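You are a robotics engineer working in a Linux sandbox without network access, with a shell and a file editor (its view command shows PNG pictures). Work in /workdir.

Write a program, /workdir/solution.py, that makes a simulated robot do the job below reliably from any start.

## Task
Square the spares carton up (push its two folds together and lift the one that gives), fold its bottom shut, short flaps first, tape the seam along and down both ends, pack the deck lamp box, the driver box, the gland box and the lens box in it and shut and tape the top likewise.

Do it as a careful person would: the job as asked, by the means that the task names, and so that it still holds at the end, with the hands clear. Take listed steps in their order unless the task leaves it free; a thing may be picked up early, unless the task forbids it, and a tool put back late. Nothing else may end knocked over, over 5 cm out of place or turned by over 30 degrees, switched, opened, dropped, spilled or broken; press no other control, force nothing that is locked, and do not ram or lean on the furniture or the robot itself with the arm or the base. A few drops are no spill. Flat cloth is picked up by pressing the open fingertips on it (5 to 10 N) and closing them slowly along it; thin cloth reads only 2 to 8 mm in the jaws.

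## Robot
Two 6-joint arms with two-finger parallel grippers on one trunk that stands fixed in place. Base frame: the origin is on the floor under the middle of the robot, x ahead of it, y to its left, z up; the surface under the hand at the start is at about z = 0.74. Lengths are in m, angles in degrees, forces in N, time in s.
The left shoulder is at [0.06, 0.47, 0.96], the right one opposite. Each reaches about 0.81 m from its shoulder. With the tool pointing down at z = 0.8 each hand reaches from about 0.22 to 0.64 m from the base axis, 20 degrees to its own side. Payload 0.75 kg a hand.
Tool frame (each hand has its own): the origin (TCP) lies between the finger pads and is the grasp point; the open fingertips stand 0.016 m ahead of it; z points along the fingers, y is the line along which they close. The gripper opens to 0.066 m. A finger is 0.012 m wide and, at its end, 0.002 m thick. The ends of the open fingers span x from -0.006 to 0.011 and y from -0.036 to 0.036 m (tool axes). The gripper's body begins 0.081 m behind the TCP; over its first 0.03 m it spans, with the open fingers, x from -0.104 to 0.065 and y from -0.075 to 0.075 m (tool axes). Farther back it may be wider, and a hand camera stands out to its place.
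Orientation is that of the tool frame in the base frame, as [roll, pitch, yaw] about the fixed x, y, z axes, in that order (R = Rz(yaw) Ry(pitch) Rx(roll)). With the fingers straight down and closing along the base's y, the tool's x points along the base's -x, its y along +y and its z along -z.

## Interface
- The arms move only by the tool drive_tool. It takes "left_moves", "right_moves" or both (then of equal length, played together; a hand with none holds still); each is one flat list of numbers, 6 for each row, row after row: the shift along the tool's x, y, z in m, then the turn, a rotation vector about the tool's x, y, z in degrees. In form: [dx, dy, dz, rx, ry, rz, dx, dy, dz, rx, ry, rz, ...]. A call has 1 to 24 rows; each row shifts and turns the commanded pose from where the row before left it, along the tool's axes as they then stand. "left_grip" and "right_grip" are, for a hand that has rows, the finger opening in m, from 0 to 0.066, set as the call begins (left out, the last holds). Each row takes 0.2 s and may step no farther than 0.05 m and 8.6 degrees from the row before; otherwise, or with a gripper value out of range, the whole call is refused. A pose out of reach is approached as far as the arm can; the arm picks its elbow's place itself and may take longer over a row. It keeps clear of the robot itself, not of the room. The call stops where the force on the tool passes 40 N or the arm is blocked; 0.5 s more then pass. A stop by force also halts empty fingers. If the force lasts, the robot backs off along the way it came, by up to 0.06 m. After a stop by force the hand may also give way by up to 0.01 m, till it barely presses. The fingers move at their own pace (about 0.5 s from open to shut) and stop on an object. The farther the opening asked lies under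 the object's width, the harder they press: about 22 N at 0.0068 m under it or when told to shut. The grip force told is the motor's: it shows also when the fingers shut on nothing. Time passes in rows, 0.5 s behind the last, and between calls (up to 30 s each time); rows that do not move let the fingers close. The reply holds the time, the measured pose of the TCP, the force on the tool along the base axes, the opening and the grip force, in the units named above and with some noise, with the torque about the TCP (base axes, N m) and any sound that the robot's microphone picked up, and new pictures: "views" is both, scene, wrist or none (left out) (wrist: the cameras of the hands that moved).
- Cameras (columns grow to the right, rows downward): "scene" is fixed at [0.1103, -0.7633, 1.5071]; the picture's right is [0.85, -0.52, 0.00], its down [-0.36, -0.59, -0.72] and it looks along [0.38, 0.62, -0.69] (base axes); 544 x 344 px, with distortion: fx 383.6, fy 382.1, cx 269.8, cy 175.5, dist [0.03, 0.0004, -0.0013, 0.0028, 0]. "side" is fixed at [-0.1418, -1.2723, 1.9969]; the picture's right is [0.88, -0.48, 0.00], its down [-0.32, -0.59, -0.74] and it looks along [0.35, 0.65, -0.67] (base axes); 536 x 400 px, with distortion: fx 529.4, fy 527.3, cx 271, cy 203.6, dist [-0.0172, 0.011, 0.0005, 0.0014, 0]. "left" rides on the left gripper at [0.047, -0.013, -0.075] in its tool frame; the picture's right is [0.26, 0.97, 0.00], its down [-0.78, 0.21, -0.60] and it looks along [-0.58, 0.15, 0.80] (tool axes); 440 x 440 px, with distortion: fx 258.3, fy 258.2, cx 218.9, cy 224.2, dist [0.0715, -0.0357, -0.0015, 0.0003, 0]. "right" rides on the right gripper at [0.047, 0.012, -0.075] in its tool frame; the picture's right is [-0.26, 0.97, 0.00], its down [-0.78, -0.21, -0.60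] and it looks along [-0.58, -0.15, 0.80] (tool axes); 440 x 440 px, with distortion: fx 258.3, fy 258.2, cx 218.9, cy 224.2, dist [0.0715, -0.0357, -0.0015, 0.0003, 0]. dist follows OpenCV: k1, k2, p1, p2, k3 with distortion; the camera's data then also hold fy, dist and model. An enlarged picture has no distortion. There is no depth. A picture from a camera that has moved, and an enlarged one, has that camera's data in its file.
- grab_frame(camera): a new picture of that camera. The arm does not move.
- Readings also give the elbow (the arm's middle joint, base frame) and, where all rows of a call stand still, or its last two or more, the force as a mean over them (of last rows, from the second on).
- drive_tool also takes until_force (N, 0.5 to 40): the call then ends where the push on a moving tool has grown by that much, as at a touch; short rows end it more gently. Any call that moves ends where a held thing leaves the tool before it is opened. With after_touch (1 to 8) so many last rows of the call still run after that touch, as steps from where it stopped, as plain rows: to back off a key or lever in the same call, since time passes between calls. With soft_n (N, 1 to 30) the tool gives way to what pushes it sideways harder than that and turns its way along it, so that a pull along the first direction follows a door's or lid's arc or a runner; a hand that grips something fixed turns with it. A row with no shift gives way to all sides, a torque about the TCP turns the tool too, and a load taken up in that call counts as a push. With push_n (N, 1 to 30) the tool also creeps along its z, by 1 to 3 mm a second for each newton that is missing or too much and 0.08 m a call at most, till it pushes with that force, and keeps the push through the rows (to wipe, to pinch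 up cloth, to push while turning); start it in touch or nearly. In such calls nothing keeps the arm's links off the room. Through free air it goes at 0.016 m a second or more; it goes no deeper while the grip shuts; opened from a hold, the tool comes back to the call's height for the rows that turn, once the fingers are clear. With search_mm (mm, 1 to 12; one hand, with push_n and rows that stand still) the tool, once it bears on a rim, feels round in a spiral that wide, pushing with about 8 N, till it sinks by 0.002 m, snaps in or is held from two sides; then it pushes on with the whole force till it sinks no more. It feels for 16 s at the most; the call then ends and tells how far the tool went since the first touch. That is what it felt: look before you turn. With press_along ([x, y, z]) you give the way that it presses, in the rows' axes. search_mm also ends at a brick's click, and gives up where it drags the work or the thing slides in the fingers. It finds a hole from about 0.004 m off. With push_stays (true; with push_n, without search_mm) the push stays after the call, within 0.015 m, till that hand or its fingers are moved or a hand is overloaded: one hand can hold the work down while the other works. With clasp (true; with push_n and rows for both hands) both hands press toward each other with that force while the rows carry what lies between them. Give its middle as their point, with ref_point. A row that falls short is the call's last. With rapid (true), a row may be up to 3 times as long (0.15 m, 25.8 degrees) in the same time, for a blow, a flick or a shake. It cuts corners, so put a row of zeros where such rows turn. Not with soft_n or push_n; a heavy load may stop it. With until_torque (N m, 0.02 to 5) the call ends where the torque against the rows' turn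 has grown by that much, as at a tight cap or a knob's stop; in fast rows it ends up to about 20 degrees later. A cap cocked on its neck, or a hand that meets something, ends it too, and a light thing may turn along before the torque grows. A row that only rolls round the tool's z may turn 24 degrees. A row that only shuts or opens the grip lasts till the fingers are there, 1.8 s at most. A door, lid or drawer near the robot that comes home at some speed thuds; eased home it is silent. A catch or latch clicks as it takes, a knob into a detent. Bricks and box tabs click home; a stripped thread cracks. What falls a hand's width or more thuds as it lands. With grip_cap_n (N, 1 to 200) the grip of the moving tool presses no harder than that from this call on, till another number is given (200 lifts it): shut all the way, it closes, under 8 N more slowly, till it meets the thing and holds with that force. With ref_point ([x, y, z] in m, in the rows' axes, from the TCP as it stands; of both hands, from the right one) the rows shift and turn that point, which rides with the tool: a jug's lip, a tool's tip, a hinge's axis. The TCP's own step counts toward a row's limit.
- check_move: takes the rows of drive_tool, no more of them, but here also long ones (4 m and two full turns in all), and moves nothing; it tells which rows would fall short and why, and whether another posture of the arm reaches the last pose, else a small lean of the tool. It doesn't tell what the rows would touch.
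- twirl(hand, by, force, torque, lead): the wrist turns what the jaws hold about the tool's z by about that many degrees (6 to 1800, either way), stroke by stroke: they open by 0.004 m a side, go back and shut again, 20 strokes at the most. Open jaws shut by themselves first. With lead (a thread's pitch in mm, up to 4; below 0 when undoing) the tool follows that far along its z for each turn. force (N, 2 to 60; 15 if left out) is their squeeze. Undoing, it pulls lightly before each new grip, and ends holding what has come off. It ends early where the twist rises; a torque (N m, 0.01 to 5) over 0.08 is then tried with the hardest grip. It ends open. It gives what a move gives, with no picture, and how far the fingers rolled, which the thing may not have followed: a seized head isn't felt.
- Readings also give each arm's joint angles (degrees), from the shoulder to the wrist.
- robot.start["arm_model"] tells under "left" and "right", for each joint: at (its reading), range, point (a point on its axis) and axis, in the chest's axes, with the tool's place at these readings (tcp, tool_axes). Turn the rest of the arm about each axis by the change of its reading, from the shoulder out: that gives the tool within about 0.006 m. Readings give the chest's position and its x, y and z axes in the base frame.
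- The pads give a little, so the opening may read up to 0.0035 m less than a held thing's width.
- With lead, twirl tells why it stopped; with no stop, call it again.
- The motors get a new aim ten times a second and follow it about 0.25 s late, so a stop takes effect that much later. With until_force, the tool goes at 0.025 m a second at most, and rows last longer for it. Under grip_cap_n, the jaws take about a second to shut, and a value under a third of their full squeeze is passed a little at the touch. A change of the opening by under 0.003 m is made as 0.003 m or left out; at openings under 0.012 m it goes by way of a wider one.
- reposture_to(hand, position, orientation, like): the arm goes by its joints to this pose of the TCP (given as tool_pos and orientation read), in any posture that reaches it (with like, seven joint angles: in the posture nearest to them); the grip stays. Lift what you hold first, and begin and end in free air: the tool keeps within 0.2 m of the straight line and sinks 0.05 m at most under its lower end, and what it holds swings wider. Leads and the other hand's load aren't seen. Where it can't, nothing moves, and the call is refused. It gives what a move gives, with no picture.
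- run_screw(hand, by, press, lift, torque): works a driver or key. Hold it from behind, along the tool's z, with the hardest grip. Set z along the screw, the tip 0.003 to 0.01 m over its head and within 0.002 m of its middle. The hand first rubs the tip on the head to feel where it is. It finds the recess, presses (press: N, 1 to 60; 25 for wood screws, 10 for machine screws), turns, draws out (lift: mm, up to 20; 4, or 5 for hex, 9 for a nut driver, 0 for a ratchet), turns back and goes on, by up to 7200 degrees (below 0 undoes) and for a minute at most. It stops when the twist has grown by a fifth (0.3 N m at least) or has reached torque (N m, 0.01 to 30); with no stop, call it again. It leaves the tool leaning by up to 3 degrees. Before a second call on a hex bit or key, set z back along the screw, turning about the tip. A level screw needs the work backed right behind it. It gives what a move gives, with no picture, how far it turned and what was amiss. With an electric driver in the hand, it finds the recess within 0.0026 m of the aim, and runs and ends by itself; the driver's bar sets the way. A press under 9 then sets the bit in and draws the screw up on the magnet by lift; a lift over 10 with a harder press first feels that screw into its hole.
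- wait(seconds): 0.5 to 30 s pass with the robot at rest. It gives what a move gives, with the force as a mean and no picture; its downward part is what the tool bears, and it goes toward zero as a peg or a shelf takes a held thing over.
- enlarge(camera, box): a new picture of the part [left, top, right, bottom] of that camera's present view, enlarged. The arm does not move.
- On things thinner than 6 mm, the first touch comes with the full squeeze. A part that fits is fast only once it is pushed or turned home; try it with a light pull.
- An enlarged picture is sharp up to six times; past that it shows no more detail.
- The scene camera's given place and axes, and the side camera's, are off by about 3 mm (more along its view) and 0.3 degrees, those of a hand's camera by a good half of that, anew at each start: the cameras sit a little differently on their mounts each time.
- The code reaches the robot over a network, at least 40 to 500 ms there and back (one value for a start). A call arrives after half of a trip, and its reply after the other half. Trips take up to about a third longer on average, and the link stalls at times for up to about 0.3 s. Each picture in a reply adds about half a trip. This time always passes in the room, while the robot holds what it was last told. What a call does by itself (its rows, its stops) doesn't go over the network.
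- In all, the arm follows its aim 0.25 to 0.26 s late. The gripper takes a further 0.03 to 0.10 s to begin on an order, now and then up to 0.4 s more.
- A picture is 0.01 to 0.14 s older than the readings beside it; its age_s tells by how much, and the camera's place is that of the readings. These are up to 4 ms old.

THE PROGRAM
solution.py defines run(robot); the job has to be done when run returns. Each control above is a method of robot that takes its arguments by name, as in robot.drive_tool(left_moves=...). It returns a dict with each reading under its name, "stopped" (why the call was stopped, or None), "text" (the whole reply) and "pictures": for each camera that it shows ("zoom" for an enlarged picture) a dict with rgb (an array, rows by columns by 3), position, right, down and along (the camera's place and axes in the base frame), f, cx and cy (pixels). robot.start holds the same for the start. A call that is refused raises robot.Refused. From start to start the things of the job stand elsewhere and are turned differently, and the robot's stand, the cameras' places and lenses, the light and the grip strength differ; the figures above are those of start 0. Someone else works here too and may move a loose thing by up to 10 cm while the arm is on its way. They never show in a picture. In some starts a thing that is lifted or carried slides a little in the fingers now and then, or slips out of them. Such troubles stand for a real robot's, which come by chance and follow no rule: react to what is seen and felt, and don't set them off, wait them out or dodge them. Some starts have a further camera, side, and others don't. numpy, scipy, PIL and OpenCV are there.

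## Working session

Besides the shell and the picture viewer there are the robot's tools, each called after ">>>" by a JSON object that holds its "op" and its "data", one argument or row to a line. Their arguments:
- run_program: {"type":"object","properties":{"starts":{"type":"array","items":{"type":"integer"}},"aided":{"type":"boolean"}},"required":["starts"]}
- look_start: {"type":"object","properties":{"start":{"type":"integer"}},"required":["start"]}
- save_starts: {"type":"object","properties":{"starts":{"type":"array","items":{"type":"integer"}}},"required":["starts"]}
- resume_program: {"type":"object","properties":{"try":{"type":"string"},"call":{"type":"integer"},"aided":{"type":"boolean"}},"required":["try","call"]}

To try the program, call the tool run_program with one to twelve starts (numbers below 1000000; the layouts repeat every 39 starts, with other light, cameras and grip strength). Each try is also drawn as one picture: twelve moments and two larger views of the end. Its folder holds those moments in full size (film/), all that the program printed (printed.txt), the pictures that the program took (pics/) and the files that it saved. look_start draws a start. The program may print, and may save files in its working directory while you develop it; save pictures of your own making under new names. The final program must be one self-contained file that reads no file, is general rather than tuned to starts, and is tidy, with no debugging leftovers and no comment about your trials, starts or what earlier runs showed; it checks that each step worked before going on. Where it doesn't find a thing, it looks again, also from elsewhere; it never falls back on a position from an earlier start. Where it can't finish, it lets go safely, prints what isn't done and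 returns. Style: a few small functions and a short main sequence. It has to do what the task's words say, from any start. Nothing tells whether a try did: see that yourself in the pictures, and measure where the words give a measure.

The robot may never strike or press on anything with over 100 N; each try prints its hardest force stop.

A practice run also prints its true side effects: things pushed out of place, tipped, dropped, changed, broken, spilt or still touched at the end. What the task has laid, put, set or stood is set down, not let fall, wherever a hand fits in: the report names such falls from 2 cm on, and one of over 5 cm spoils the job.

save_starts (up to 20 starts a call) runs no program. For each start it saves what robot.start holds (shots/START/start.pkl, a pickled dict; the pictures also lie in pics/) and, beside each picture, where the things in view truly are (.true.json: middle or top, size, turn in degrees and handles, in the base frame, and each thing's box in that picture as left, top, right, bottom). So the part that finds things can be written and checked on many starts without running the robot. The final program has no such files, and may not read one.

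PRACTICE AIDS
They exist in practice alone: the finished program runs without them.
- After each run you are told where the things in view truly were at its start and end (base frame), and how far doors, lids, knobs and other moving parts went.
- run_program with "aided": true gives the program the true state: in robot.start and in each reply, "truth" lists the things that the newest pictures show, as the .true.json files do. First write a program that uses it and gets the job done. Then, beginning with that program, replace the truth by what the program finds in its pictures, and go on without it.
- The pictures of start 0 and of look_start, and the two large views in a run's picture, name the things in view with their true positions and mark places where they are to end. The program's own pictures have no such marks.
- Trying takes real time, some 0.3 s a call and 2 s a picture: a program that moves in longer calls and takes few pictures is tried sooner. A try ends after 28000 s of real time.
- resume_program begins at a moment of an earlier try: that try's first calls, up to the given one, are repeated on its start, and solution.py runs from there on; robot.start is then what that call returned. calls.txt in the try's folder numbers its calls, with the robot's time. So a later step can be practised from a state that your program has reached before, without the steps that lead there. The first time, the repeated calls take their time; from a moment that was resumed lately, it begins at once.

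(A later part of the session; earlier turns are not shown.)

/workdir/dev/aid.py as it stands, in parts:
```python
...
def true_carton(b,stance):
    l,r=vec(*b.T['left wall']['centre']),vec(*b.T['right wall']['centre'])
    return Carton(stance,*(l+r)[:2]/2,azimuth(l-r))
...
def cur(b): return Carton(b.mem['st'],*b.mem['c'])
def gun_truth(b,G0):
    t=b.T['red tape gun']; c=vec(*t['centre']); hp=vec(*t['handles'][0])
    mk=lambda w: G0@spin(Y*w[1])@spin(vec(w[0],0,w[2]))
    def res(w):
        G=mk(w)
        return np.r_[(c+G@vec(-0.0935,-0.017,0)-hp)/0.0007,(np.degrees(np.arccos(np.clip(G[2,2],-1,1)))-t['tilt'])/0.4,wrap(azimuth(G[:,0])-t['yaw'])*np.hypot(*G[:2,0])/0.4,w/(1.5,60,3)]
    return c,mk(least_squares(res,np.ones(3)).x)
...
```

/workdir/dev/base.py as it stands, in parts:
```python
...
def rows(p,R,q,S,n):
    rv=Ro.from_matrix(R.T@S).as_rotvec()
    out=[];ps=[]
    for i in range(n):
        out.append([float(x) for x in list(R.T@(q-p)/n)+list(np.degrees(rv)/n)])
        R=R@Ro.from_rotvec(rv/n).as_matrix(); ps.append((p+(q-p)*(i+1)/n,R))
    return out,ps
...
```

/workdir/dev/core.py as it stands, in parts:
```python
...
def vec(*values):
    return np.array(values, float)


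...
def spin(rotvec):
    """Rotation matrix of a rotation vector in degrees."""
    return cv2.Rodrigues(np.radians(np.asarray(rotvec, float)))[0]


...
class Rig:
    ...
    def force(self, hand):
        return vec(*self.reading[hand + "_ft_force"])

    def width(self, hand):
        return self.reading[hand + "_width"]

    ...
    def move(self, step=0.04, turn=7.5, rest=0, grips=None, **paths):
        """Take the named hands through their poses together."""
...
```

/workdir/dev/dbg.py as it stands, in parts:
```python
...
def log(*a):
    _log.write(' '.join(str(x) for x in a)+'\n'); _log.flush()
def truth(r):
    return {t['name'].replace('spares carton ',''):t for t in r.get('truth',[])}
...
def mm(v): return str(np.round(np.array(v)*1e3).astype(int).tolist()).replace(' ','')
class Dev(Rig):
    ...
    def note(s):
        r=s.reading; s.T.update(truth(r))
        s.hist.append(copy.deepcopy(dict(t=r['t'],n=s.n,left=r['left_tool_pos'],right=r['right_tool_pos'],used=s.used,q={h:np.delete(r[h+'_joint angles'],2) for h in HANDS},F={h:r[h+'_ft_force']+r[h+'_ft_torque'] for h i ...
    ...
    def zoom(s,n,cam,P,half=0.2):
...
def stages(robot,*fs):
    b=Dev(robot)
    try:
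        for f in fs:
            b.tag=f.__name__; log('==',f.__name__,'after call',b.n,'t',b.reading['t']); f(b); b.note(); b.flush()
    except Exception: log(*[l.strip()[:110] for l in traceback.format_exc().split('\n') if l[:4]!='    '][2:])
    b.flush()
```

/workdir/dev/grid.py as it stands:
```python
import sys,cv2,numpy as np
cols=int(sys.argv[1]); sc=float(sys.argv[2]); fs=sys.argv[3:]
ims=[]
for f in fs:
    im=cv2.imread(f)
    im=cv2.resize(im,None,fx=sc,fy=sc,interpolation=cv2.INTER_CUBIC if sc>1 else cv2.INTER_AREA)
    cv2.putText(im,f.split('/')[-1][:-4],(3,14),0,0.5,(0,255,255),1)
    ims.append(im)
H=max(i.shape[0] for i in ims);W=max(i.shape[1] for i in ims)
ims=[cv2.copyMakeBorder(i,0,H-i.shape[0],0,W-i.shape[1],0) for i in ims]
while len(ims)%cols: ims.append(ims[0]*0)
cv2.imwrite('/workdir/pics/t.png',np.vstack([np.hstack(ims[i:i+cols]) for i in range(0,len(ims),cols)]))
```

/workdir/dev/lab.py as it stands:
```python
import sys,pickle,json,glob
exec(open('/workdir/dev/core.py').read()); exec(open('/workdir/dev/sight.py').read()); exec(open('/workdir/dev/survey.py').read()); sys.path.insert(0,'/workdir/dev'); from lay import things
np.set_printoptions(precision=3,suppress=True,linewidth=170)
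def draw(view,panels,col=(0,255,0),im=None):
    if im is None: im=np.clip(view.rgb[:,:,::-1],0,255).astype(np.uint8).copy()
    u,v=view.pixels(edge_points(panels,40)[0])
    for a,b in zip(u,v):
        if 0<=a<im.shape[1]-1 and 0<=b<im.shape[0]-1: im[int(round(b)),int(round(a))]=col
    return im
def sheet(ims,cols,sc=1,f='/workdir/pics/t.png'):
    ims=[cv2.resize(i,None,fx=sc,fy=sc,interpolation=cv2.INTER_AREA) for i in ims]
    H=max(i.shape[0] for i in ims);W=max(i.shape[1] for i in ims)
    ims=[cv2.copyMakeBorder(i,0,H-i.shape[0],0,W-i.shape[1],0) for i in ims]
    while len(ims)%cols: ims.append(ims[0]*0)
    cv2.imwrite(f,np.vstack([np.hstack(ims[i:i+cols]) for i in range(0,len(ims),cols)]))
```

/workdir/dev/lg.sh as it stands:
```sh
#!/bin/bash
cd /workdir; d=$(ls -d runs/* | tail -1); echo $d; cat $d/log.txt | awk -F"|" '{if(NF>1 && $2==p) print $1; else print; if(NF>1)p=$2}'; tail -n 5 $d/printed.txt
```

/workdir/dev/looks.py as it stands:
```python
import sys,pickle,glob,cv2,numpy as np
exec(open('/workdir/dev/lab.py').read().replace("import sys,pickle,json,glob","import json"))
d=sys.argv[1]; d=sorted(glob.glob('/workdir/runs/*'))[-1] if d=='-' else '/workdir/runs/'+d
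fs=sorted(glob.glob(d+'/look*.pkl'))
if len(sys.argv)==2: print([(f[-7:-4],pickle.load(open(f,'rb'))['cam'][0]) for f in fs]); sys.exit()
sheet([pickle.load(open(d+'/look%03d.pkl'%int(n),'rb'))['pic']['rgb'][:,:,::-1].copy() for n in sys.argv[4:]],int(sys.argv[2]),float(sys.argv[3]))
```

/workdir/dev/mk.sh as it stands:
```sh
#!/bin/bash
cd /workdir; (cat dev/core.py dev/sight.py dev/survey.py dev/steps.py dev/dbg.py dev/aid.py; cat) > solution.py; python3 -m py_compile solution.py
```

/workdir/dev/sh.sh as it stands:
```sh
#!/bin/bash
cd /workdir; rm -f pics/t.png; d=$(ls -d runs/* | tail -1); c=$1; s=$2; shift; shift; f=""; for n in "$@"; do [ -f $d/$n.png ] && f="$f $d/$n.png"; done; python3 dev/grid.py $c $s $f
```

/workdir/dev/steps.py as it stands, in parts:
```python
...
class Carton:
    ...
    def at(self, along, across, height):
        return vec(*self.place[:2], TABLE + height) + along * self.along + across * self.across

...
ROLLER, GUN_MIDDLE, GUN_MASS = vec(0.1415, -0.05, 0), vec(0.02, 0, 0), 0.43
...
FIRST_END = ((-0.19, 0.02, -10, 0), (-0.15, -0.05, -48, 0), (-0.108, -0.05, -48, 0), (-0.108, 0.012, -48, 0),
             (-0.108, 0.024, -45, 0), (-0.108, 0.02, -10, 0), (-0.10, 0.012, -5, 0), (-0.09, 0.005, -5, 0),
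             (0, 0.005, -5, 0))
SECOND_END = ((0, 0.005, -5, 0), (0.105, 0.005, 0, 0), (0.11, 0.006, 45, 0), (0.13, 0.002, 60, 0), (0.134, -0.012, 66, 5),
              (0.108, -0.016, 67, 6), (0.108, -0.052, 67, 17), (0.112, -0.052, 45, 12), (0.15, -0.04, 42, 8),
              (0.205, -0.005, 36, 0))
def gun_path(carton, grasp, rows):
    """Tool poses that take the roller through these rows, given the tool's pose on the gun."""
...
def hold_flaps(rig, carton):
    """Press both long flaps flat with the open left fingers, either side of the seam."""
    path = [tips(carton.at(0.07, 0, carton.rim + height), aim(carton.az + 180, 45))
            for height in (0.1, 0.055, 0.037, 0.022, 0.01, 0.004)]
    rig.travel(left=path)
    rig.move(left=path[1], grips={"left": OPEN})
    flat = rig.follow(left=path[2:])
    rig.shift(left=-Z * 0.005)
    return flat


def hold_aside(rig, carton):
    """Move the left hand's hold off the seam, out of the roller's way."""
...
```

```bash
cd /workdir; python3 dev/looks.py - 3 1.1 171 172 173 209 210 211; cat runs/056_start10/log.txt | cut -c1-150 | grep -v heard; sed -n '/def s_tape\|def go\|def first_end/,/^$/p' runs/054_start10/solution.py | head -50
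```

```text
resumed 0.0004 ../054_start10/hist.pkl call 193
== tape_b after call 193 t 380.6
go 194 -0.06 0.006 30      roller s -72 side 4 z 12 phi 32 | read s -65 z 13 phi 31 w 21.7 F [-4,-1] T 0.15
go 195 -0.06 0.005 -5      roller s -62 side -1 z 11 phi -6 | read s -58 z 14 phi -6 w 21.7 F [2,0] T -0.25
go 196 -0.03 0.005 -5      roller s -36 side 2 z 11 phi -6 | read s -30 z 13 phi -6 w 21.7 F [-3,1] T -0.20
go 197 0 0.005 -5      roller s -3 side 5 z 12 phi -6 | read s 0 z 13 phi -6 w 21.7 F [-3,1] T -0.20
#198 L[431,18,952] e[0,1,2] F[-5,4,0] w0  | bbf 90 fbf 90 lbf 92 rbf 92 rw 88 c[0.336,-0.099,0.866] y-57 t90
#199 L[433,11,935] e[2,-5,25] F[3,-1,15] w0  | bbf 90 fbf 90 lbf 92 rbf 92 rw 88 c[0.336,-0.099,0.866] y-57 t90
go 200 0.035 0.005 -5      roller s 31 side 2 z 11 phi -6 | read s 36 z 12 phi -6 w 21.7 F [-3,2] T -0.22
go 201 0.07 0.005 -5      roller s 66 side 2 z 11 phi -6 | read s 71 z 12 phi -6 w 21.7 F [-3,0] T -0.18
go 202 0.105 0.005 0      roller s 101 side 6 z 11 phi -1 | read s 105 z 11 phi -0 w 21.7 F [-5,-1] T -0.15
go 203 0.11 0.006 45      roller s 103 side 0 z 11 phi 45 | read s 108 z 10 phi 46 w 21.7 F [-7,0] T 0.13
go 204 0.13 0.002 60      roller s 125 side -1 z -0 phi 59 | read s 131 z -2 phi 60 w 21.7 F [-7,-3] T -0.30
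go 205 0.134 -0.012 70      roller s 127 side 0 z -15 phi 69 | read s 134 z -18 phi 69 w 21.7 F [-10,-4] T -0.35
go 206 0.108 -0.016 72      roller s 126 side -4 z -27 phi 66 | read s 126 z -20 phi 70 w 22.5 F [15,-6] T -0.76
go 207 0.108 -0.035 72      roller s 126 side -6 z -51 phi 66 | read s 125 z -43 phi 70 w 22.5 F [4,-2] T -0.83
go 208 0.108 -0.06 72      roller s 125 side -4 z -73 phi 67 | read s 124 z -66 phi 71 w 22.5 F [5,-1] T -0.78
go 209 0.112 -0.06 45      roller s 126 side -3 z -65 phi 41 | read s 121 z -60 phi 45 w 22.5 F [7,-7] T -0.27
go 210 0.15 -0.05 45      roller s 162 side -1 z -58 phi 41 | read s 156 z -54 phi 45 w 22.5 F [-8,-4] T -0.22
go 212 0.2 0 45      roller s 213 side -1 z -9 phi 40 | read s 207 z -5 phi 45 w 22.5 F [-8,-4] T -0.21
#213 R[247,198,1028] e[0,0,0] F[0,-3,-4] w22 stopped in row 6 (right hand): the arm was blocked; the commanded pose is n | bbf 90 fbf 90 lbf 92 rbf 92
go 213 0.2 0.05 30      roller s 210 side -6 z -45 phi 40 | read s 204 z -42 phi 43 w 22.5 F [-2,-4] T -0.18
    def goal(self, hand):
        return self.arms[hand].goal

    def go(*L,**k): b.move(**{h:[P(h,*l) for l in L] for h in HANDS},**k)
    go((60,70,0.01))
    for deep,el,hold in ((136,75,0.5),(136,75,3),(136,75,10),(136,75,30),(150,82,0.5),(150,82,5),(165,88,0.5),(165,88,5)):
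        go((80,70),(110,72),(deep,el),step=0.012); b.call('wait',seconds=hold)
        go((110,72),(85,70),(60,70,0.01),step=0.012); b.call('wait',seconds=1)
def jam_test(b):
    c,az=see_standing(b); log(c,az)
    b.shift(left=Z*0.1,right=Z*0.1)
    P={h:long_path(h,c,az,0) for h in HANDS}
    for h in HANDS: b.travel(h,*P[h])
    for i,j in ((1,3),(3,4),(4,5),(5,6),(6,7),(7,9)):
        b.move(**{h:P[h][i:j] for h in HANDS},step=0.008,turn=4)
        if norm(b.force('left'))>20: return
    b.zoom('b','side',SPOT+Z*0.15,0.25)
    b.call('wait',seconds=3)
    b.move(**{h:P[h][9:11] for h in HANDS},step=0.008,turn=4)
    b.move(**{h:P[h][11:] for h in HANDS})
    b.zoom('c','side',SPOT+Z*0.15,0.25)
def turn_tmp(b):
    c,az=see_standing(b); M0=c+Z*0.128; M=SPOT+Z*0.128
    b.shift(left=Z*0.12,right=Z*0.12); b.grip(left=OPEN,right=OPEN)
    path=[clasp_poses(M0+(M-M0)*k,az-90+(AZ-az)*k,0,0.208,25,0.001) for k in (0,0.25,0.5,0.75,1)]
    pre=clasp_poses(M0,az-90,0,0.28,25,0.15)
    for h in HANDS: b.travel(h,pre[h],*[p[h] for p in path])
    b.move(**clasp_poses(M0,az-90,0,0.27,25)); b.move(**path[0],step=0.01)
    b.move(**both(path[1:]),step=0.015,turn=4)
    b.move(**clasp_poses(M,AZ-90,0,0.27,25),step=0.01)
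    b.move(**clasp_poses(M,AZ-90,0,0.29,25,0.18))
    b.grip(left=0,right=0)
def long_flaps(b):
    c,az=see_standing(b); log(c,az)
    P={h:long_path(h,c,az,0) for h in HANDS}
    for h in HANDS: b.travel(h,*P[h])
    for i,j in ((1,3),(3,4),(4,5),(5,6),(6,7),(7,9)):
        b.move(**{h:P[h][i:j] for h in HANDS},step=0.008,turn=4)
        if norm(b.force('left'))>22: return
    b.zoom('b','side',SPOT+Z*0.15,0.25)
    b.call('wait',seconds=4)
    b.move(**{h:P[h][9:11] for h in HANDS},step=0.008,turn=4)
    b.move(**{h:P[h][11:] for h in HANDS})
    b.zoom('c','side',SPOT+Z*0.15,0.25)
def long_path(h,c,az,station=0,skew=20,el=45):
    side=-MIRROR[h]; t=heading(az); d=-side*heading(az-90); H=c-d*0.076+Z*0.177+t*station
    R=aim(az+180-skew,el,90) if h=='left' else aim(az-skew-10,el+10,90)
    def P(a,off=0,r=0.048): return tips(H+r*(Z*cos(a)+d*sin(a))+(0.005+off)*(Z*sin(a)-d*cos(a)),R)
    return [up(P(0,0.035),0.07),P(0,0.03)]+[P(a,o) for a,o in ((0,0.005),(15,0),(30,-0.003),(45,-0.005),(60,-0.006),(75,-0.008),(90,-0.01))]+[P(70),P(45),up(P(30,0.02),0.06)]
def long_flaps(b):
```

View /workdir/pics/t.png

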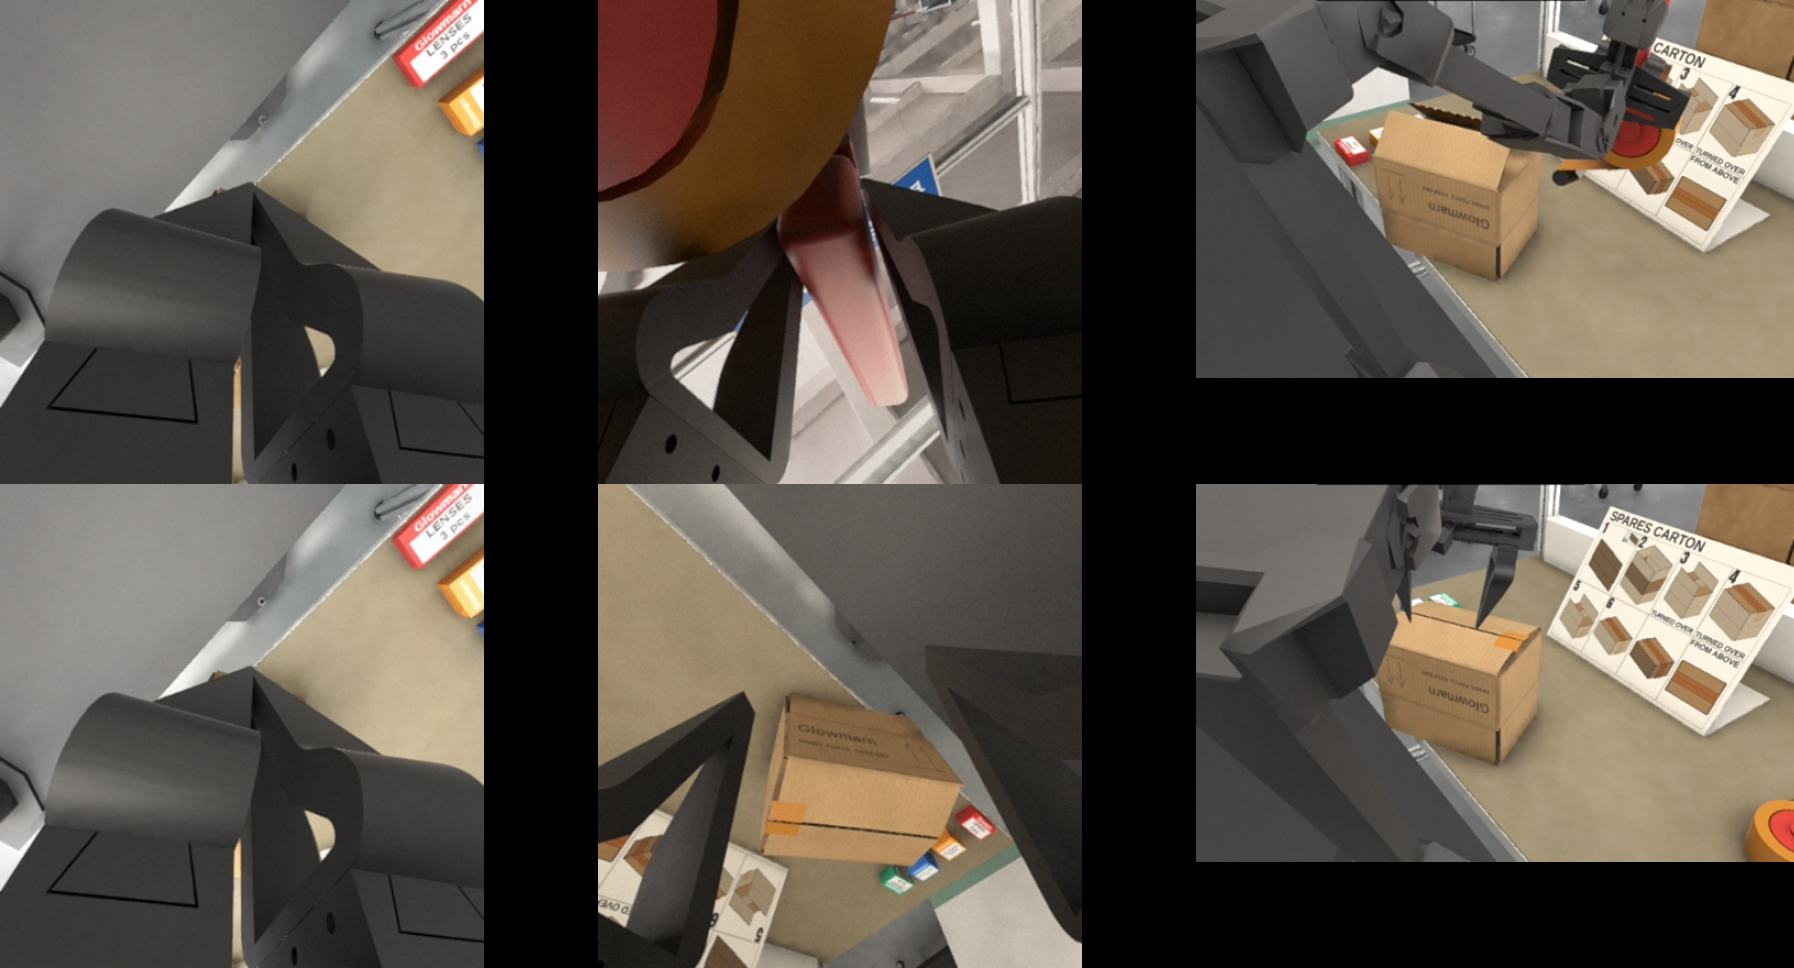

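```bash
cd /workdir; cat >> dev/aid.py <<'E'
def go(b,c,g,rows,**k):
    for a,row in zip(rows,rows[1:]):
        q=b.quiet; b.quiet=True; b.move(right=gun_path(c,g,(a,row))[1:],**(k or dict(step=0.008,turn=4.5))); b.quiet=q; tell_roller(b,c,g,row)
def tell_roller(b,c,g,row):
    b.T.update(truth(b.robot.grab_frame(camera='right'))); b.n+=1; b.note()
    p,R=b.at('right'); o=c.at(0,0,c.rim+0.002); A=np.array([c.along,c.across,Z]); gc,G=gun_truth(b,R@g[1].T); ct=true_carton(b,c.stance)
    f=lambda G:'%.0f'%np.degrees(np.arctan2(-G[:,0]@c.along,-G[2,0]))
    z=G.T@R[:,2]
    log('go',b.n,row,'true',mm(A@(gc+G@ROLLER-o)),f(G),'tilt %.1f'%np.degrees(np.arcsin(G[2,2])),'read',mm(A@(p+R@g[1].T@(ROLLER-g[0])-o)),f(R@g[1].T),'el %.0f'%np.degrees(np.arctan2(-z[2],z[0])),'F',mm(A@b.force('right')/1e3),'T %.2f'%(vec(*b.reading['right_ft_torque'])@c.across),'w%.1f'%(b.width('right')*1e3))
E
dev/mk.sh <<'E'
def s_t(b):
    b.quiet=True; c=cur(b); g=b.mem['grip']; b.move(right=gun_path(c,g,FIRST_END[:2])[0]); tell_roller(b,c,g,'')
    go(b,c,g,FIRST_END); hold_aside(b,c); go(b,c,g,SECOND_END)
def run(robot): stages(robot,s_t)
E
```

```text
(no output)
```

>>> {"op": "resume_program", "data": {
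  "try": "065_start24",
  "call": 182,
  "aided": true
}}

```text
start 24: the program ran to its end; ended at 333 s after 38 calls; force stops 0; side effects: wj carton back bottom is still touched; wj gun is still touched; picture: runs/066_start24/film.png
truly, at the start (base frame, m): spares carton middle [0.458, -0.149, 0.742], turned -87.0 degrees; deck lamp box middle [0.38, 0.061, 0.761], turned -162.0 degrees; spares carton inside top [0.413, -0.152, 0.818], turned -87.0 degrees; driver box middle [0.463, 0.025, 0.755], turned -79.0 degrees; gland box middle [0.562, 0.067, 0.756], turned -96.0 degrees; lens box middle [0.618, 0.202, 0.753], turned 140.0 degrees; spares carton back bottom flap middle [0.377, -0.304, 0.751], turned to 0.0 degrees (shut 90.0, open 0.0); spares carton front bottom flap middle [0.369, -0.154, 0.742], turned to 0.0 degrees (shut 90.0, open 0.0); spares carton left bottom flap middle [0.371, -0.119, 0.748], turned to 0.0 degrees (shut 90.0, open 0.0); spares carton right bottom flap middle [0.383, -0.339, 0.744], turned to -0.0 degrees (shut 90.0, open 0.0); spares carton back wall middle [0.466, -0.299, 0.751], turned to 178.0 degrees (shut 90.0, open 0.0); spares carton left wall middle [0.456, -0.114, 0.748], turned to 2.0 degrees (shut 90.0, open 0.0); spares carton right wall middle [0.468, -0.334, 0.744], turned to 2.0 degrees (shut 90.0, open 0.0); spares carton back top flap middle [0.554, -0.294, 0.751], turned to 0.0 degrees (shut 90.0, open 0.0); spares carton front top flap middle [0.546, -0.144, 0.742], turned to 0.0 degrees (shut 90.0, open 0.0); spares carton left top flap middle [0.54, -0.109, 0.748], turned to 0.0 degrees (shut 90.0, open 0.0)
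truly, at the end (base frame, m): spares carton middle [0.263, -0.134, 0.866], turned -62.0 degrees; deck lamp box middle [0.436, 0.282, 0.761], turned -180.0 degrees; spares carton inside top [0.331, -0.097, 0.911], turned -62.0 degrees; driver box middle [0.516, 0.285, 0.755], turned -89.0 degrees; gland box middle [0.357, 0.28, 0.756], turned -180.0 degrees; lens box middle [0.276, 0.28, 0.753], turned 90.0 degrees; spares carton back bottom flap middle [0.365, -0.079, 0.917], turned to 90.0 degrees (shut 90.0, open 0.0); red tape gun middle [0.216, 0.124, 1.059], turned -60.0 degrees; spares carton left bottom flap middle [0.296, -0.033, 0.913], turned to 89.7 degrees (shut 90.0, open 0.0); spares carton back wall middle [0.399, -0.061, 0.866], turned to 90.2 degrees (shut 90.0, open 0.0); spares carton front bottom flap middle [0.296, -0.116, 0.925], turned to 78.6 degrees (shut 90.0, open 0.0); spares carton left wall middle [0.278, 0.001, 0.866], turned to 89.8 degrees (shut 90.0, open 0.0); spares carton right bottom flap middle [0.366, -0.162, 0.913], turned to 89.7 degrees (shut 90.0, open 0.0); spares carton back top flap middle [0.398, -0.061, 0.778], turned to 0.5 degrees (shut 90.0, open 0.0); spares carton right wall middle [0.384, -0.196, 0.866], turned to 89.8 degrees (shut 90.0, open 0.0); spares carton left top flap middle [0.278, 0.001, 0.781], turned to -0.0 degrees (shut 90.0, open 0.0)
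truly, parts that move: spares carton back bottom flap turns from 90 (shut) to 0 (open) degrees: 0 at the start, 0 to 90.3 on the way, 90 at the end; spares carton front bottom flap turns from 90 (shut) to 0 (open) degrees: 0 at the start, 0 to 90.3 on the way, 78.6 at the end; spares carton left bottom flap turns from 90 (shut) to 0 (open) degrees: 0 at the start, 0 to 90 on the way, 89.7 at the end; spares carton right bottom flap turns from 90 (shut) to 0 (open) degrees: -0 at the start, -0 to 90 on the way, 89.7 at the end; spares carton back wall turns from 90 (shut) to 0 (open) degrees: 178 at the start, 90.2 to 178 on the way, 90.2 at the end; spares carton left wall turns from 90 (shut) to 0 (open) degrees: 2 at the start, 2 to 89.8 on the way, 89.8 at the end; spares carton right wall turns from 90 (shut) to 0 (open) degrees: 2 at the start, 2 to 89.8 on the way, 89.8 at the end; spares carton back top flap turns from 90 (shut) to 0 (open) degrees: 0 at the start, 0 to 2 on the way, 0.5 at the end
```

```bash
cd /workdir; dev/lg.sh | cut -c1-170
```

```text
runs/066_start24
resumed 0.0059 ../065_start24/hist.pkl call 182
== s_t after call 182 t 283.5
go 184  true [-190,5,21] -10 tilt -1.7 read [-189,-1,18] -10 el 96 F [0,0,-1] T -0.00 w22.0
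go 186 (-0.15, -0.05, -48, 0) true [-153,5,-50] -47 tilt -1.1 read [-151,-1,-51] -48 el 96 F [2,-2,-1] T -0.15 w22.0
go 188 (-0.108, -0.05, -48, 0) true [-120,8,-51] -46 tilt -1.9 read [-117,4,-51] -47 el 97 F [-6,4,-8] T -0.42 w22.0
go 190 (-0.108, 0.012, -48, 0) true [-115,1,6] -46 tilt -0.9 read [-111,-1,9] -47 el 97 F [-1,-1,-9] T -0.30 w22.0
go 192 (-0.108, 0.024, -45, 0) true [-114,3,21] -44 tilt -1.0 read [-110,1,22] -45 el 97 F [-1,-1,-9] T -0.13 w22.0
go 194 (-0.108, 0.02, -10, 0) true [-114,4,22] -9 tilt -1.2 read [-110,1,20] -10 el 97 F [0,0,-9] T -0.01 w22.0
go 196 (-0.1, 0.012, -5, 0) true [-105,2,14] -4 tilt -1.2 read [-101,1,12] -5 el 97 F [-2,-4,-3] T 0.04 w22.0
go 198 (-0.09, 0.005, -5, 0) true [-92,4,12] -5 tilt -1.8 read [-89,2,9] -6 el 97 F [-1,0,2] T 0.13 w22.0
   ! #199 heard: rip
go 200 (0, 0.005, -5, 0) true [-3,4,12] -5 tilt -1.2 read [0,2,8] -6 el 97 F [-4,-3,-1] T 0.10 w22.0
   ! #203 heard: snap
go 204 (0.105, 0.005, 0, 0) true [103,4,13] -0 tilt -1.2 read [106,2,7] -0 el 97 F [-5,-3,-2] T 0.07 w22.0
go 206 (0.11, 0.006, 45, 0) true [110,3,13] 45 tilt -0.0 read [111,0,5] 45 el 97 F [-6,-3,-2] T 0.19 w22.0
go 208 (0.13, 0.002, 60, 0) true [132,5,6] 59 tilt -0.1 read [131,2,-2] 59 el 97 F [-7,-4,-4] T 0.28 w22.0
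go 210 (0.134, -0.012, 66, 5) true [135,5,-9] 65 tilt 5.0 read [133,2,-16] 65 el 97 F [-7,-5,-4] T 0.31 w22.0
go 212 (0.108, -0.016, 67, 6) true [124,-2,-23] 61 tilt 5.1 read [114,-1,-18] 65 el 98 F [12,4,-6] T 0.66 w22.8
go 214 (0.108, -0.052, 67, 17) true [124,-6,-63] 62 tilt 17.1 read [113,-1,-58] 66 el 99 F [-5,-5,-3] T 0.53 w22.8
go 216 (0.112, -0.052, 45, 12) true [125,3,-53] 40 tilt 11.1 read [112,1,-51] 45 el 97 F [8,5,-6] T 0.28 w22.8
go 218 (0.15, -0.04, 42, 8) true [163,2,-44] 37 tilt 7.1 read [150,1,-43] 42 el 98 F [-8,-4,-4] T 0.24 w22.8
go 220 (0.205, -0.005, 36, 0) true [218,4,-8] 31 tilt -0.9 read [205,1,-9] 36 el 97 F [-8,-3,-4] T 0.28 w22.8
```

```bash
cd /workdir; for r in 049 050 051 052 053 054; do echo $r; grep -h "^go\|heard" runs/${r}_start10/log.txt | sed 's/  */ /g' | cut -c1-125 | head -14; done
```

```text
049
050
 ! heard: rip
 ! heard: rip, rip
 ! heard: rip
051
go 182 -0.15 -0.055 -25
go 183 -0.125 -0.055 -25
go 184 -0.115 -0.055 -25
go 185 -0.105 -0.055 -25
go 186 -0.095 -0.055 -25
 ! heard: rip
go 187 -0.095 -0.02 -25
go 190 -0.125 -0.02 -25
go 191 -0.15 -0.055 -45
go 192 -0.125 -0.055 -45
go 193 -0.115 -0.055 -45
go 194 -0.105 -0.055 -45
go 195 -0.095 -0.055 -45
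 ! heard: rip
052
go 182 -0.15 -0.05 -45
 ! heard: rip
go 183 -0.103 -0.05 -45
 ! heard: rip
go 184 -0.103 0.0 -40
go 185 -0.108 0.006 -20
go 186 -0.09 0.002 0
 ! heard: rip
go 187 -0.01 0.002 0
 ! heard: rip
 ! heard: rip, rip, rip
go 193 0.06 0.002 15
 ! heard: rip
go 194 0.105 0.002 30
053
go 193 -0.02 0.008 0
 ! heard: snap, rip
go 194 -0.01 0.008 0
go 195 -0.01 0.008 20
go 196 -0.01 0.008 35
 ! heard: rip
go 197 -0.01 0.008 45
go 198 -0.01 0.008 55
go 199 -0.01 0.008 65
go 200 -0.01 0.008 75
 ! heard: rip, rip
 ! heard: rip
go 203 -0.01 0.006 0
 ! heard: rip
054
go 182 -0.15 -0.05 -50 roller s -151 side -1 z -48 phi -49 | read s -151 z -52 phi -50 w 21.7 F [3,-3] T 0.16
 ! heard: rip
go 183 -0.108 -0.05 -50 roller s -126 side 3 z -54 phi -48 | read s -125 z -53 phi -48 w 22.0 F [-9,-6] T 0.69
 ! heard: rip
go 184 -0.108 -0.02 -50 roller s -126 side 3 z -32 phi -46 | read s -123 z -28 phi -48 w 22.0 F [-5,-8] T 0.68
 ! heard: rip
go 185 -0.108 0 -50 roller s -125 side 1 z -11 phi -47 | read s -122 z -7 phi -48 w 22.0 F [-5,-9] T 0.61
 ! heard: rip
go 186 -0.108 0.012 -50 roller s -115 side 2 z 9 phi -48 | read s -112 z 14 phi -50 w 22.0 F [-2,-5] T -0.03
go 187 -0.108 0.024 -45 roller s -111 side 0 z 19 phi -44 | read s -108 z 23 phi -45 w 22.0 F [0,-9] T 0.05
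go 188 -0.108 0.02 -10 roller s -113 side 3 z 18 phi -10 | read s -109 z 20 phi -10 w 21.7 F [-1,-7] T -0.02
go 189 -0.1 0.012 25 roller s -107 side 3 z 12 phi 25 | read s -100 z 13 phi 25 w 21.7 F [-2,-3] T -0.06
go 190 -0.09 0.006 30 roller s -102 side 4 z 12 phi 32 | read s -94 z 13 phi 31 w 21.7 F [-4,-1] T 0.18
 ! heard: rip
```

```bash
cd /workdir; python3 - <<'E'
a=open('dev/aid.py').read()
a=a.replace("b.T.update(truth(b.robot.grab_frame(camera='right'))); b.n+=1; b.note()","b.T.update(truth(b.robot.grab_frame(camera='right'))); b.T.update(truth(b.robot.grab_frame(camera='scene'))); b.n+=2; b.note()")
a=a.replace("'tilt %.1f'%np.degrees(np.arcsin(G[2,2]))","'tilt %.1f skew %.1f'%(np.degrees(np.arcsin(G[2,2])),np.degrees(np.arcsin(G[:,2]@c.along))),'wall',mm(A@(vec(*b.T['right wall']['centre'])-o))")
open('dev/aid.py','w').write(a)
E
dev/mk.sh <<'E'
def s_t(b):
    b.quiet=True; c=cur(b); g=b.mem['grip']; b.move(right=gun_path(c,g,FIRST_END[:2])[0])
    R=(FIRST_END[0],FIRST_END[1],(-0.125,-0.05,-48,0),(-0.116,-0.05,-48,0),(-0.108,-0.05,-48,0))
    go(b,c,g,R); b.zoom('a','scene',c.at(-0.12,0,0.14),0.09)
    go(b,c,g,(R[-1],(-0.102,-0.05,-48,0),(-0.096,-0.05,-48,0))); b.zoom('b','scene',c.at(-0.12,0,0.14),0.09)
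    go(b,c,g,((-0.096,-0.05,-48,0),(-0.096,-0.03,-48,0),(-0.096,-0.01,-48,0))); b.zoom('c','scene',c.at(-0.12,0,0.14),0.09)
def run(robot): stages(robot,s_t)
E
```

```text
(no output)
```

>>> {"op": "resume_program", "data": {
  "try": "065_start24",
  "call": 182,
  "aided": true
}}

```text
start 24: the program ran to its end; ended at 299 s after 29 calls; force stops 0; side effects: wj carton back bottom is still touched; wj carton front bottom is still touched; wj gun is still touched; picture: runs/067_start24/film.png
truly, at the start (base frame, m): spares carton middle [0.458, -0.149, 0.742], turned -87.0 degrees; deck lamp box middle [0.38, 0.061, 0.761], turned -162.0 degrees; spares carton inside top [0.413, -0.152, 0.818], turned -87.0 degrees; driver box middle [0.463, 0.025, 0.755], turned -79.0 degrees; gland box middle [0.562, 0.067, 0.756], turned -96.0 degrees; lens box middle [0.618, 0.202, 0.753], turned 140.0 degrees; spares carton back bottom flap middle [0.377, -0.304, 0.751], turned to 0.0 degrees (shut 90.0, open 0.0); spares carton front bottom flap middle [0.369, -0.154, 0.742], turned to 0.0 degrees (shut 90.0, open 0.0); spares carton left bottom flap middle [0.371, -0.119, 0.748], turned to 0.0 degrees (shut 90.0, open 0.0); spares carton right bottom flap middle [0.383, -0.339, 0.744], turned to -0.0 degrees (shut 90.0, open 0.0); spares carton back wall middle [0.466, -0.299, 0.751], turned to 178.0 degrees (shut 90.0, open 0.0); spares carton left wall middle [0.456, -0.114, 0.748], turned to 2.0 degrees (shut 90.0, open 0.0); spares carton right wall middle [0.468, -0.334, 0.744], turned to 2.0 degrees (shut 90.0, open 0.0); spares carton back top flap middle [0.554, -0.294, 0.751], turned to 0.0 degrees (shut 90.0, open 0.0); spares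 carton front top flap middle [0.546, -0.144, 0.742], turned to 0.0 degrees (shut 90.0, open 0.0); spares carton left top flap middle [0.54, -0.109, 0.748], turned to 0.0 degrees (shut 90.0, open 0.0)
truly, at the end (base frame, m): spares carton middle [0.257, -0.127, 0.868], turned -62.0 degrees; deck lamp box middle [0.436, 0.282, 0.761], turned -180.0 degrees; spares carton inside top [0.322, -0.089, 0.915], turned -62.0 degrees; driver box middle [0.516, 0.285, 0.755], turned -89.0 degrees; gland box middle [0.357, 0.28, 0.756], turned -180.0 degrees; lens box middle [0.276, 0.28, 0.753], turned 90.0 degrees; spares carton left bottom flap middle [0.287, -0.024, 0.912], turned to 90.0 degrees (shut 90.0, open 0.0); red tape gun middle [0.449, -0.312, 0.964], turned 117.0 degrees; spares carton back bottom flap middle [0.356, -0.07, 0.922], turned to 90.3 degrees (shut 90.0, open 0.0); spares carton left wall middle [0.272, 0.008, 0.863], turned to 89.8 degrees (shut 90.0, open 0.0); spares carton front bottom flap middle [0.288, -0.107, 0.92], turned to 89.0 degrees (shut 90.0, open 0.0); spares carton back wall middle [0.392, -0.054, 0.873], turned to 90.2 degrees (shut 90.0, open 0.0); spares carton right bottom flap middle [0.357, -0.153, 0.922], turned to 90.0 degrees (shut 90.0, open 0.0); spares carton back top flap middle [0.396, -0.058, 0.784], turned to 1.7 degrees (shut 90.0, open 0.0); spares carton front top flap middle [0.262, -0.131, 0.779], turned to 0.0 degrees (shut 90.0, open 0.0); spares carton right wall middle [0.378, -0.189, 0.877], turned to 89.8 degrees (shut 90.0, open 0.0)
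truly, parts that move: spares carton back bottom flap turns from 90 (shut) to 0 (open) degrees: 0 at the start, 0 to 90.3 on the way, 90.3 at the end; spares carton front bottom flap turns from 90 (shut) to 0 (open) degrees: 0 at the start, 0 to 90.3 on the way, 89 at the end; spares carton left bottom flap turns from 90 (shut) to 0 (open) degrees: 0 at the start, 0 to 90 on the way, 90 at the end; spares carton right bottom flap turns from 90 (shut) to 0 (open) degrees: -0 at the start, -0 to 90 on the way, 90 at the end; spares carton back wall turns from 90 (shut) to 0 (open) degrees: 178 at the start, 90.2 to 178 on the way, 90.2 at the end; spares carton left wall turns from 90 (shut) to 0 (open) degrees: 2 at the start, 2 to 89.8 on the way, 89.8 at the end; spares carton right wall turns from 90 (shut) to 0 (open) degrees: 2 at the start, 2 to 89.8 on the way, 89.8 at the end; spares carton back top flap turns from 90 (shut) to 0 (open) degrees: 0 at the start, 0 to 1.7 on the way, 1.7 at the end
```

```bash
cd /workdir; dev/lg.sh | cut -c1-190; dev/sh.sh 3 1 a b c
```

```text
runs/067_start24
resumed 0.0000 ../066_start24/hist.pkl call 182
== s_t after call 182 t 283.5
go 186 (-0.15, -0.05, -48, 0) true [-153,4,-50] -47 tilt -1.0 skew 1.6 wall [-112,-1,-52] read [-152,-1,-51] -48 el 96 F [2,-3,-1] T -0.16 w22.0
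go 189 (-0.125, -0.05, -48, 0) true [-127,6,-49] -47 tilt -1.1 skew 1.8 wall [-112,-1,-52] read [-126,0,-50] -48 el 96 F [-2,5,-8] T -0.12 w22.0
go 192 (-0.116, -0.05, -48, 0) true [-122,6,-49] -47 tilt -1.9 skew 1.6 wall [-108,-3,-48] read [-121,1,-51] -47 el 96 F [-4,4,-8] T -0.30 w22.0
go 195 (-0.108, -0.05, -48, 0) true [-119,8,-52] -46 tilt -1.0 skew 2.6 wall [-105,-4,-43] read [-117,3,-52] -47 el 96 F [-6,4,-8] T -0.45 w22.0
go 200 (-0.102, -0.05, -48, 0) true [-118,3,-56] -44 tilt -1.0 skew 0.9 wall [-104,-5,-42] read [-113,3,-53] -46 el 98 F [-6,4,-8] T -0.54 w22.0
go 203 (-0.096, -0.05, -48, 0) true [-119,1,-62] -42 tilt -1.7 skew -0.2 wall [-104,-5,-42] read [-109,4,-53] -46 el 98 F [-7,5,-7] T -0.61 w22.4
go 207 (-0.096, -0.03, -48, 0) true [-117,2,-49] -41 tilt -0.9 skew 0.7 wall [-104,-5,-42] read [-105,2,-36] -46 el 97 F [-4,2,-8] T -0.66 w23.2
   ! #208 heard: rip
go 210 (-0.096, -0.01, -48, 0) true [-116,1,-32] -40 tilt -0.9 skew 0.5 wall [-104,-5,-42] read [-104,0,-18] -46 el 97 F [-3,0,-10] T -0.67 w23.2
```

View /workdir/pics/t.png

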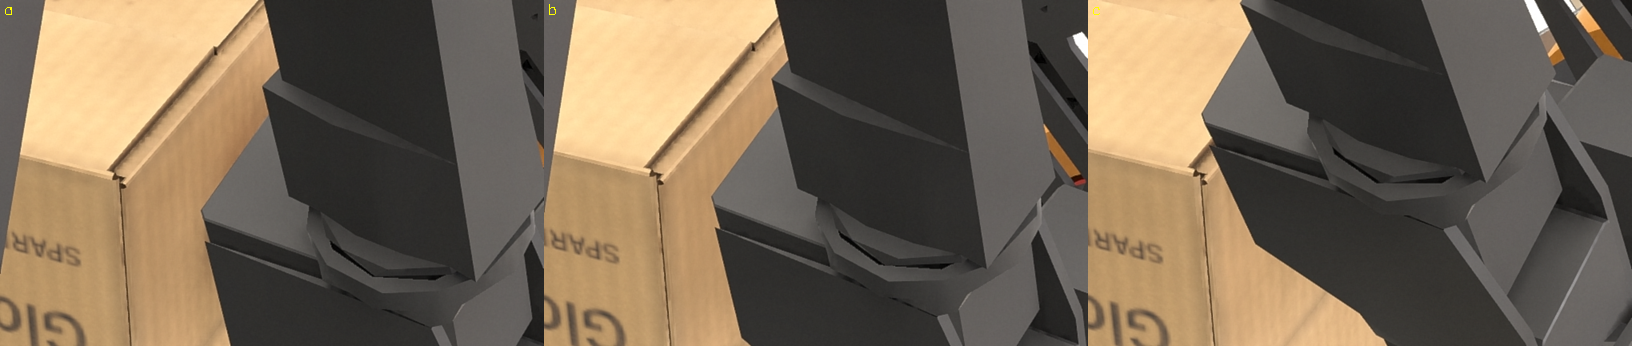

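```bash
cd /workdir; sed -i 's/path = \[tips(carton.at(0.07, 0, carton.rim + height)/path = [tips(carton.at(0.01, 0, carton.rim + height)/' dev/steps.py
cat >> dev/aid.py <<'E'
def gpose(c,g,s,z,lean,aside=0,skew=0):
    axes=spin(Z*skew)@spin(c.along*aside)@spin(-c.across*lean)@np.column_stack([-Z,-c.along,-c.across])
    return c.at(s,0,c.rim+0.002+z)+axes@(g[0]-ROLLER),axes@g[1]
def gg(b,c,g,*rows):
    for row in rows: b.move(right=gpose(c,g,*row),step=0.008,turn=4.5); tell_roller(b,c,g,row)
E
dev/mk.sh <<'E'
def s_h(b):
    b.quiet=True; c=cur(b); g=b.mem['grip']; hold_flaps(b,c); b.move(right=gun_path(c,g,FIRST_END[:2]),step=0.02)
def s_t(b):
    b.quiet=True; c=cur(b); g=b.mem['grip']
    for k in (4,0,-2):
        b.move(right=gpose(c,g,-0.135,-0.05,-48,0,k),step=0.01)
        gg(b,c,g,*[(s,-0.05,-48,0,k) for s in (-0.122,-0.116,-0.11,-0.104)])
    gg(b,c,g,*[(-0.108,z,-48,0,-2) for z in (-0.04,-0.03,-0.02,-0.01)])
def run(robot): stages(robot,s_h,s_t)
E
```

```text
(no output)
```

>>> {"op": "resume_program", "data": {
  "try": "065_start24",
  "call": 173,
  "aided": true
}}

```text
start 24: the program ran to its end; ended at 274 s after 0 calls; force stops 0; side effects: wj gun is still touched; picture: runs/068_start24/film.png
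truly, at the start (base frame, m): spares carton middle [0.458, -0.149, 0.742], turned -87.0 degrees; deck lamp box middle [0.38, 0.061, 0.761], turned -162.0 degrees; spares carton inside top [0.413, -0.152, 0.818], turned -87.0 degrees; driver box middle [0.463, 0.025, 0.755], turned -79.0 degrees; gland box middle [0.562, 0.067, 0.756], turned -96.0 degrees; lens box middle [0.618, 0.202, 0.753], turned 140.0 degrees; spares carton back bottom flap middle [0.377, -0.304, 0.751], turned to 0.0 degrees (shut 90.0, open 0.0); spares carton front bottom flap middle [0.369, -0.154, 0.742], turned to 0.0 degrees (shut 90.0, open 0.0); spares carton left bottom flap middle [0.371, -0.119, 0.748], turned to 0.0 degrees (shut 90.0, open 0.0); spares carton right bottom flap middle [0.383, -0.339, 0.744], turned to -0.0 degrees (shut 90.0, open 0.0); spares carton back wall middle [0.466, -0.299, 0.751], turned to 178.0 degrees (shut 90.0, open 0.0); spares carton left wall middle [0.456, -0.114, 0.748], turned to 2.0 degrees (shut 90.0, open 0.0); spares carton right wall middle [0.468, -0.334, 0.744], turned to 2.0 degrees (shut 90.0, open 0.0); spares carton back top flap middle [0.554, -0.294, 0.751], turned to 0.0 degrees (shut 90.0, open 0.0); spares carton front top flap middle [0.546, -0.144, 0.742], turned to 0.0 degrees (shut 90.0, open 0.0); spares carton left top flap middle [0.54, -0.109, 0.748], turned to 0.0 degrees (shut 90.0, open 0.0)
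truly, at the end (base frame, m): spares carton middle [0.265, -0.132, 0.866], turned -62.0 degrees; deck lamp box middle [0.436, 0.282, 0.761], turned -180.0 degrees; spares carton inside top [0.332, -0.096, 0.911], turned -62.0 degrees; driver box middle [0.516, 0.285, 0.755], turned -89.0 degrees; gland box middle [0.357, 0.28, 0.756], turned -180.0 degrees; lens box middle [0.276, 0.28, 0.753], turned 90.0 degrees; red tape gun middle [0.455, -0.325, 1.063], turned 126.0 degrees; spares carton left bottom flap middle [0.297, -0.031, 0.915], turned to 86.6 degrees (shut 90.0, open 0.0); spares carton left wall middle [0.279, 0.003, 0.866], turned to 89.8 degrees (shut 90.0, open 0.0); spares carton right bottom flap middle [0.367, -0.16, 0.915], turned to 86.9 degrees (shut 90.0, open 0.0); spares carton right wall middle [0.386, -0.194, 0.866], turned to 89.8 degrees (shut 90.0, open 0.0); spares carton front bottom flap middle [0.288, -0.12, 0.945], turned to 43.2 degrees (shut 90.0, open 0.0); spares carton back bottom flap middle [0.375, -0.073, 0.943], turned to 47.6 degrees (shut 90.0, open 0.0); spares carton left top flap middle [0.279, 0.003, 0.782], turned to -0.0 degrees (shut 90.0, open 0.0); spares carton back wall middle [0.4, -0.059, 0.866], turned to 90.2 degrees (shut 90.0, open 0.0); spares carton right top flap middle [0.386, -0.194, 0.782], turned to -0.0 degrees (shut 90.0, open 0.0)
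truly, parts that move: spares carton back bottom flap turns from 90 (shut) to 0 (open) degrees: 0 at the start, 0 to 47.6 on the way, 47.6 at the end; spares carton front bottom flap turns from 90 (shut) to 0 (open) degrees: 0 at the start, 0 to 43.2 on the way, 43.2 at the end; spares carton left bottom flap turns from 90 (shut) to 0 (open) degrees: 0 at the start, 0 to 86.6 on the way, 86.6 at the end; spares carton right bottom flap turns from 90 (shut) to 0 (open) degrees: -0 at the start, -0 to 86.9 on the way, 86.9 at the end; spares carton back wall turns from 90 (shut) to 0 (open) degrees: 178 at the start, 90.2 to 178 on the way, 90.2 at the end; spares carton left wall turns from 90 (shut) to 0 (open) degrees: 2 at the start, 2 to 89.8 on the way, 89.8 at the end; spares carton right wall turns from 90 (shut) to 0 (open) degrees: 2 at the start, 2 to 89.8 on the way, 89.8 at the end; spares carton back top flap turns from 90 (shut) to 0 (open) degrees: 0 at the start, 0 to 2 on the way, 2 at the end
```

```bash
cd /workdir; dev/lg.sh | cut -c1-190
```

```text
runs/068_start24
resumed 0.0057 ../065_start24/hist.pkl call 170
== s_h after call 170 t 274.2
File "solution.py", line 1156, in s_h KeyError: 'grip' 
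```

```bash
cd /workdir; sed -i "s/b.quiet=True; c=cur(b); g=b.mem\['grip'\]; hold_flaps/b.quiet=True; c=cur(b); g=see_held_gun(b,GUN_GRASP); hold_flaps/" solution.py
```

```text
(no output)
```

>>> {"op": "resume_program", "data": {
  "try": "065_start24",
  "call": 173,
  "aided": true
}}

```text
start 24: the program ran to its end; ended at 308 s after 64 calls; force stops 0; side effects: wj carton back bottom is still touched; wj carton front bottom is still touched; wj gun is still touched; picture: runs/069_start24/film.png
truly, at the start (base frame, m): spares carton middle [0.458, -0.149, 0.742], turned -87.0 degrees; deck lamp box middle [0.38, 0.061, 0.761], turned -162.0 degrees; spares carton inside top [0.413, -0.152, 0.818], turned -87.0 degrees; driver box middle [0.463, 0.025, 0.755], turned -79.0 degrees; gland box middle [0.562, 0.067, 0.756], turned -96.0 degrees; lens box middle [0.618, 0.202, 0.753], turned 140.0 degrees; spares carton back bottom flap middle [0.377, -0.304, 0.751], turned to 0.0 degrees (shut 90.0, open 0.0); spares carton front bottom flap middle [0.369, -0.154, 0.742], turned to 0.0 degrees (shut 90.0, open 0.0); spares carton left bottom flap middle [0.371, -0.119, 0.748], turned to 0.0 degrees (shut 90.0, open 0.0); spares carton right bottom flap middle [0.383, -0.339, 0.744], turned to -0.0 degrees (shut 90.0, open 0.0); spares carton back wall middle [0.466, -0.299, 0.751], turned to 178.0 degrees (shut 90.0, open 0.0); spares carton left wall middle [0.456, -0.114, 0.748], turned to 2.0 degrees (shut 90.0, open 0.0); spares carton right wall middle [0.468, -0.334, 0.744], turned to 2.0 degrees (shut 90.0, open 0.0); spares carton back top flap middle [0.554, -0.294, 0.751], turned to 0.0 degrees (shut 90.0, open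 0.0); spares carton front top flap middle [0.546, -0.144, 0.742], turned to 0.0 degrees (shut 90.0, open 0.0); spares carton left top flap middle [0.54, -0.109, 0.748], turned to 0.0 degrees (shut 90.0, open 0.0)
truly, at the end (base frame, m): spares carton middle [0.264, -0.132, 0.866], turned -62.0 degrees; deck lamp box middle [0.436, 0.282, 0.761], turned -180.0 degrees; spares carton inside top [0.332, -0.095, 0.911], turned -62.0 degrees; driver box middle [0.516, 0.285, 0.755], turned -89.0 degrees; gland box middle [0.357, 0.28, 0.756], turned -180.0 degrees; lens box middle [0.276, 0.28, 0.753], turned 90.0 degrees; spares carton front bottom flap middle [0.298, -0.114, 0.917], turned to 90.3 degrees (shut 90.0, open 0.0); spares carton back bottom flap middle [0.366, -0.077, 0.917], turned to 90.3 degrees (shut 90.0, open 0.0); spares carton left bottom flap middle [0.297, -0.031, 0.913], turned to 90.0 degrees (shut 90.0, open 0.0); red tape gun middle [0.449, -0.323, 0.963], turned 118.0 degrees; spares carton right bottom flap middle [0.367, -0.16, 0.913], turned to 90.0 degrees (shut 90.0, open 0.0); spares carton back wall middle [0.4, -0.059, 0.866], turned to 90.2 degrees (shut 90.0, open 0.0); spares carton left wall middle [0.279, 0.003, 0.866], turned to 89.8 degrees (shut 90.0, open 0.0); spares carton right wall middle [0.386, -0.194, 0.866], turned to 89.8 degrees (shut 90.0, open 0.0); spares carton back top flap middle [0.399, -0.06, 0.778], turned to 1.8 degrees (shut 90.0, open 0.0); spares carton front top flap middle [0.264, -0.132, 0.778], turned to 0.1 degrees (shut 90.0, open 0.0)
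truly, parts that move: spares carton back bottom flap turns from 90 (shut) to 0 (open) degrees: 0 at the start, 0 to 90.3 on the way, 90.3 at the end; spares carton front bottom flap turns from 90 (shut) to 0 (open) degrees: 0 at the start, 0 to 90.3 on the way, 90.3 at the end; spares carton left bottom flap turns from 90 (shut) to 0 (open) degrees: 0 at the start, 0 to 90 on the way, 90 at the end; spares carton right bottom flap turns from 90 (shut) to 0 (open) degrees: -0 at the start, -0 to 90 on the way, 90 at the end; spares carton back wall turns from 90 (shut) to 0 (open) degrees: 178 at the start, 90.2 to 178 on the way, 90.2 at the end; spares carton left wall turns from 90 (shut) to 0 (open) degrees: 2 at the start, 2 to 89.8 on the way, 89.8 at the end; spares carton right wall turns from 90 (shut) to 0 (open) degrees: 2 at the start, 2 to 89.8 on the way, 89.8 at the end; spares carton back top flap turns from 90 (shut) to 0 (open) degrees: 0 at the start, 0 to 1.8 on the way, 1.8 at the end
```

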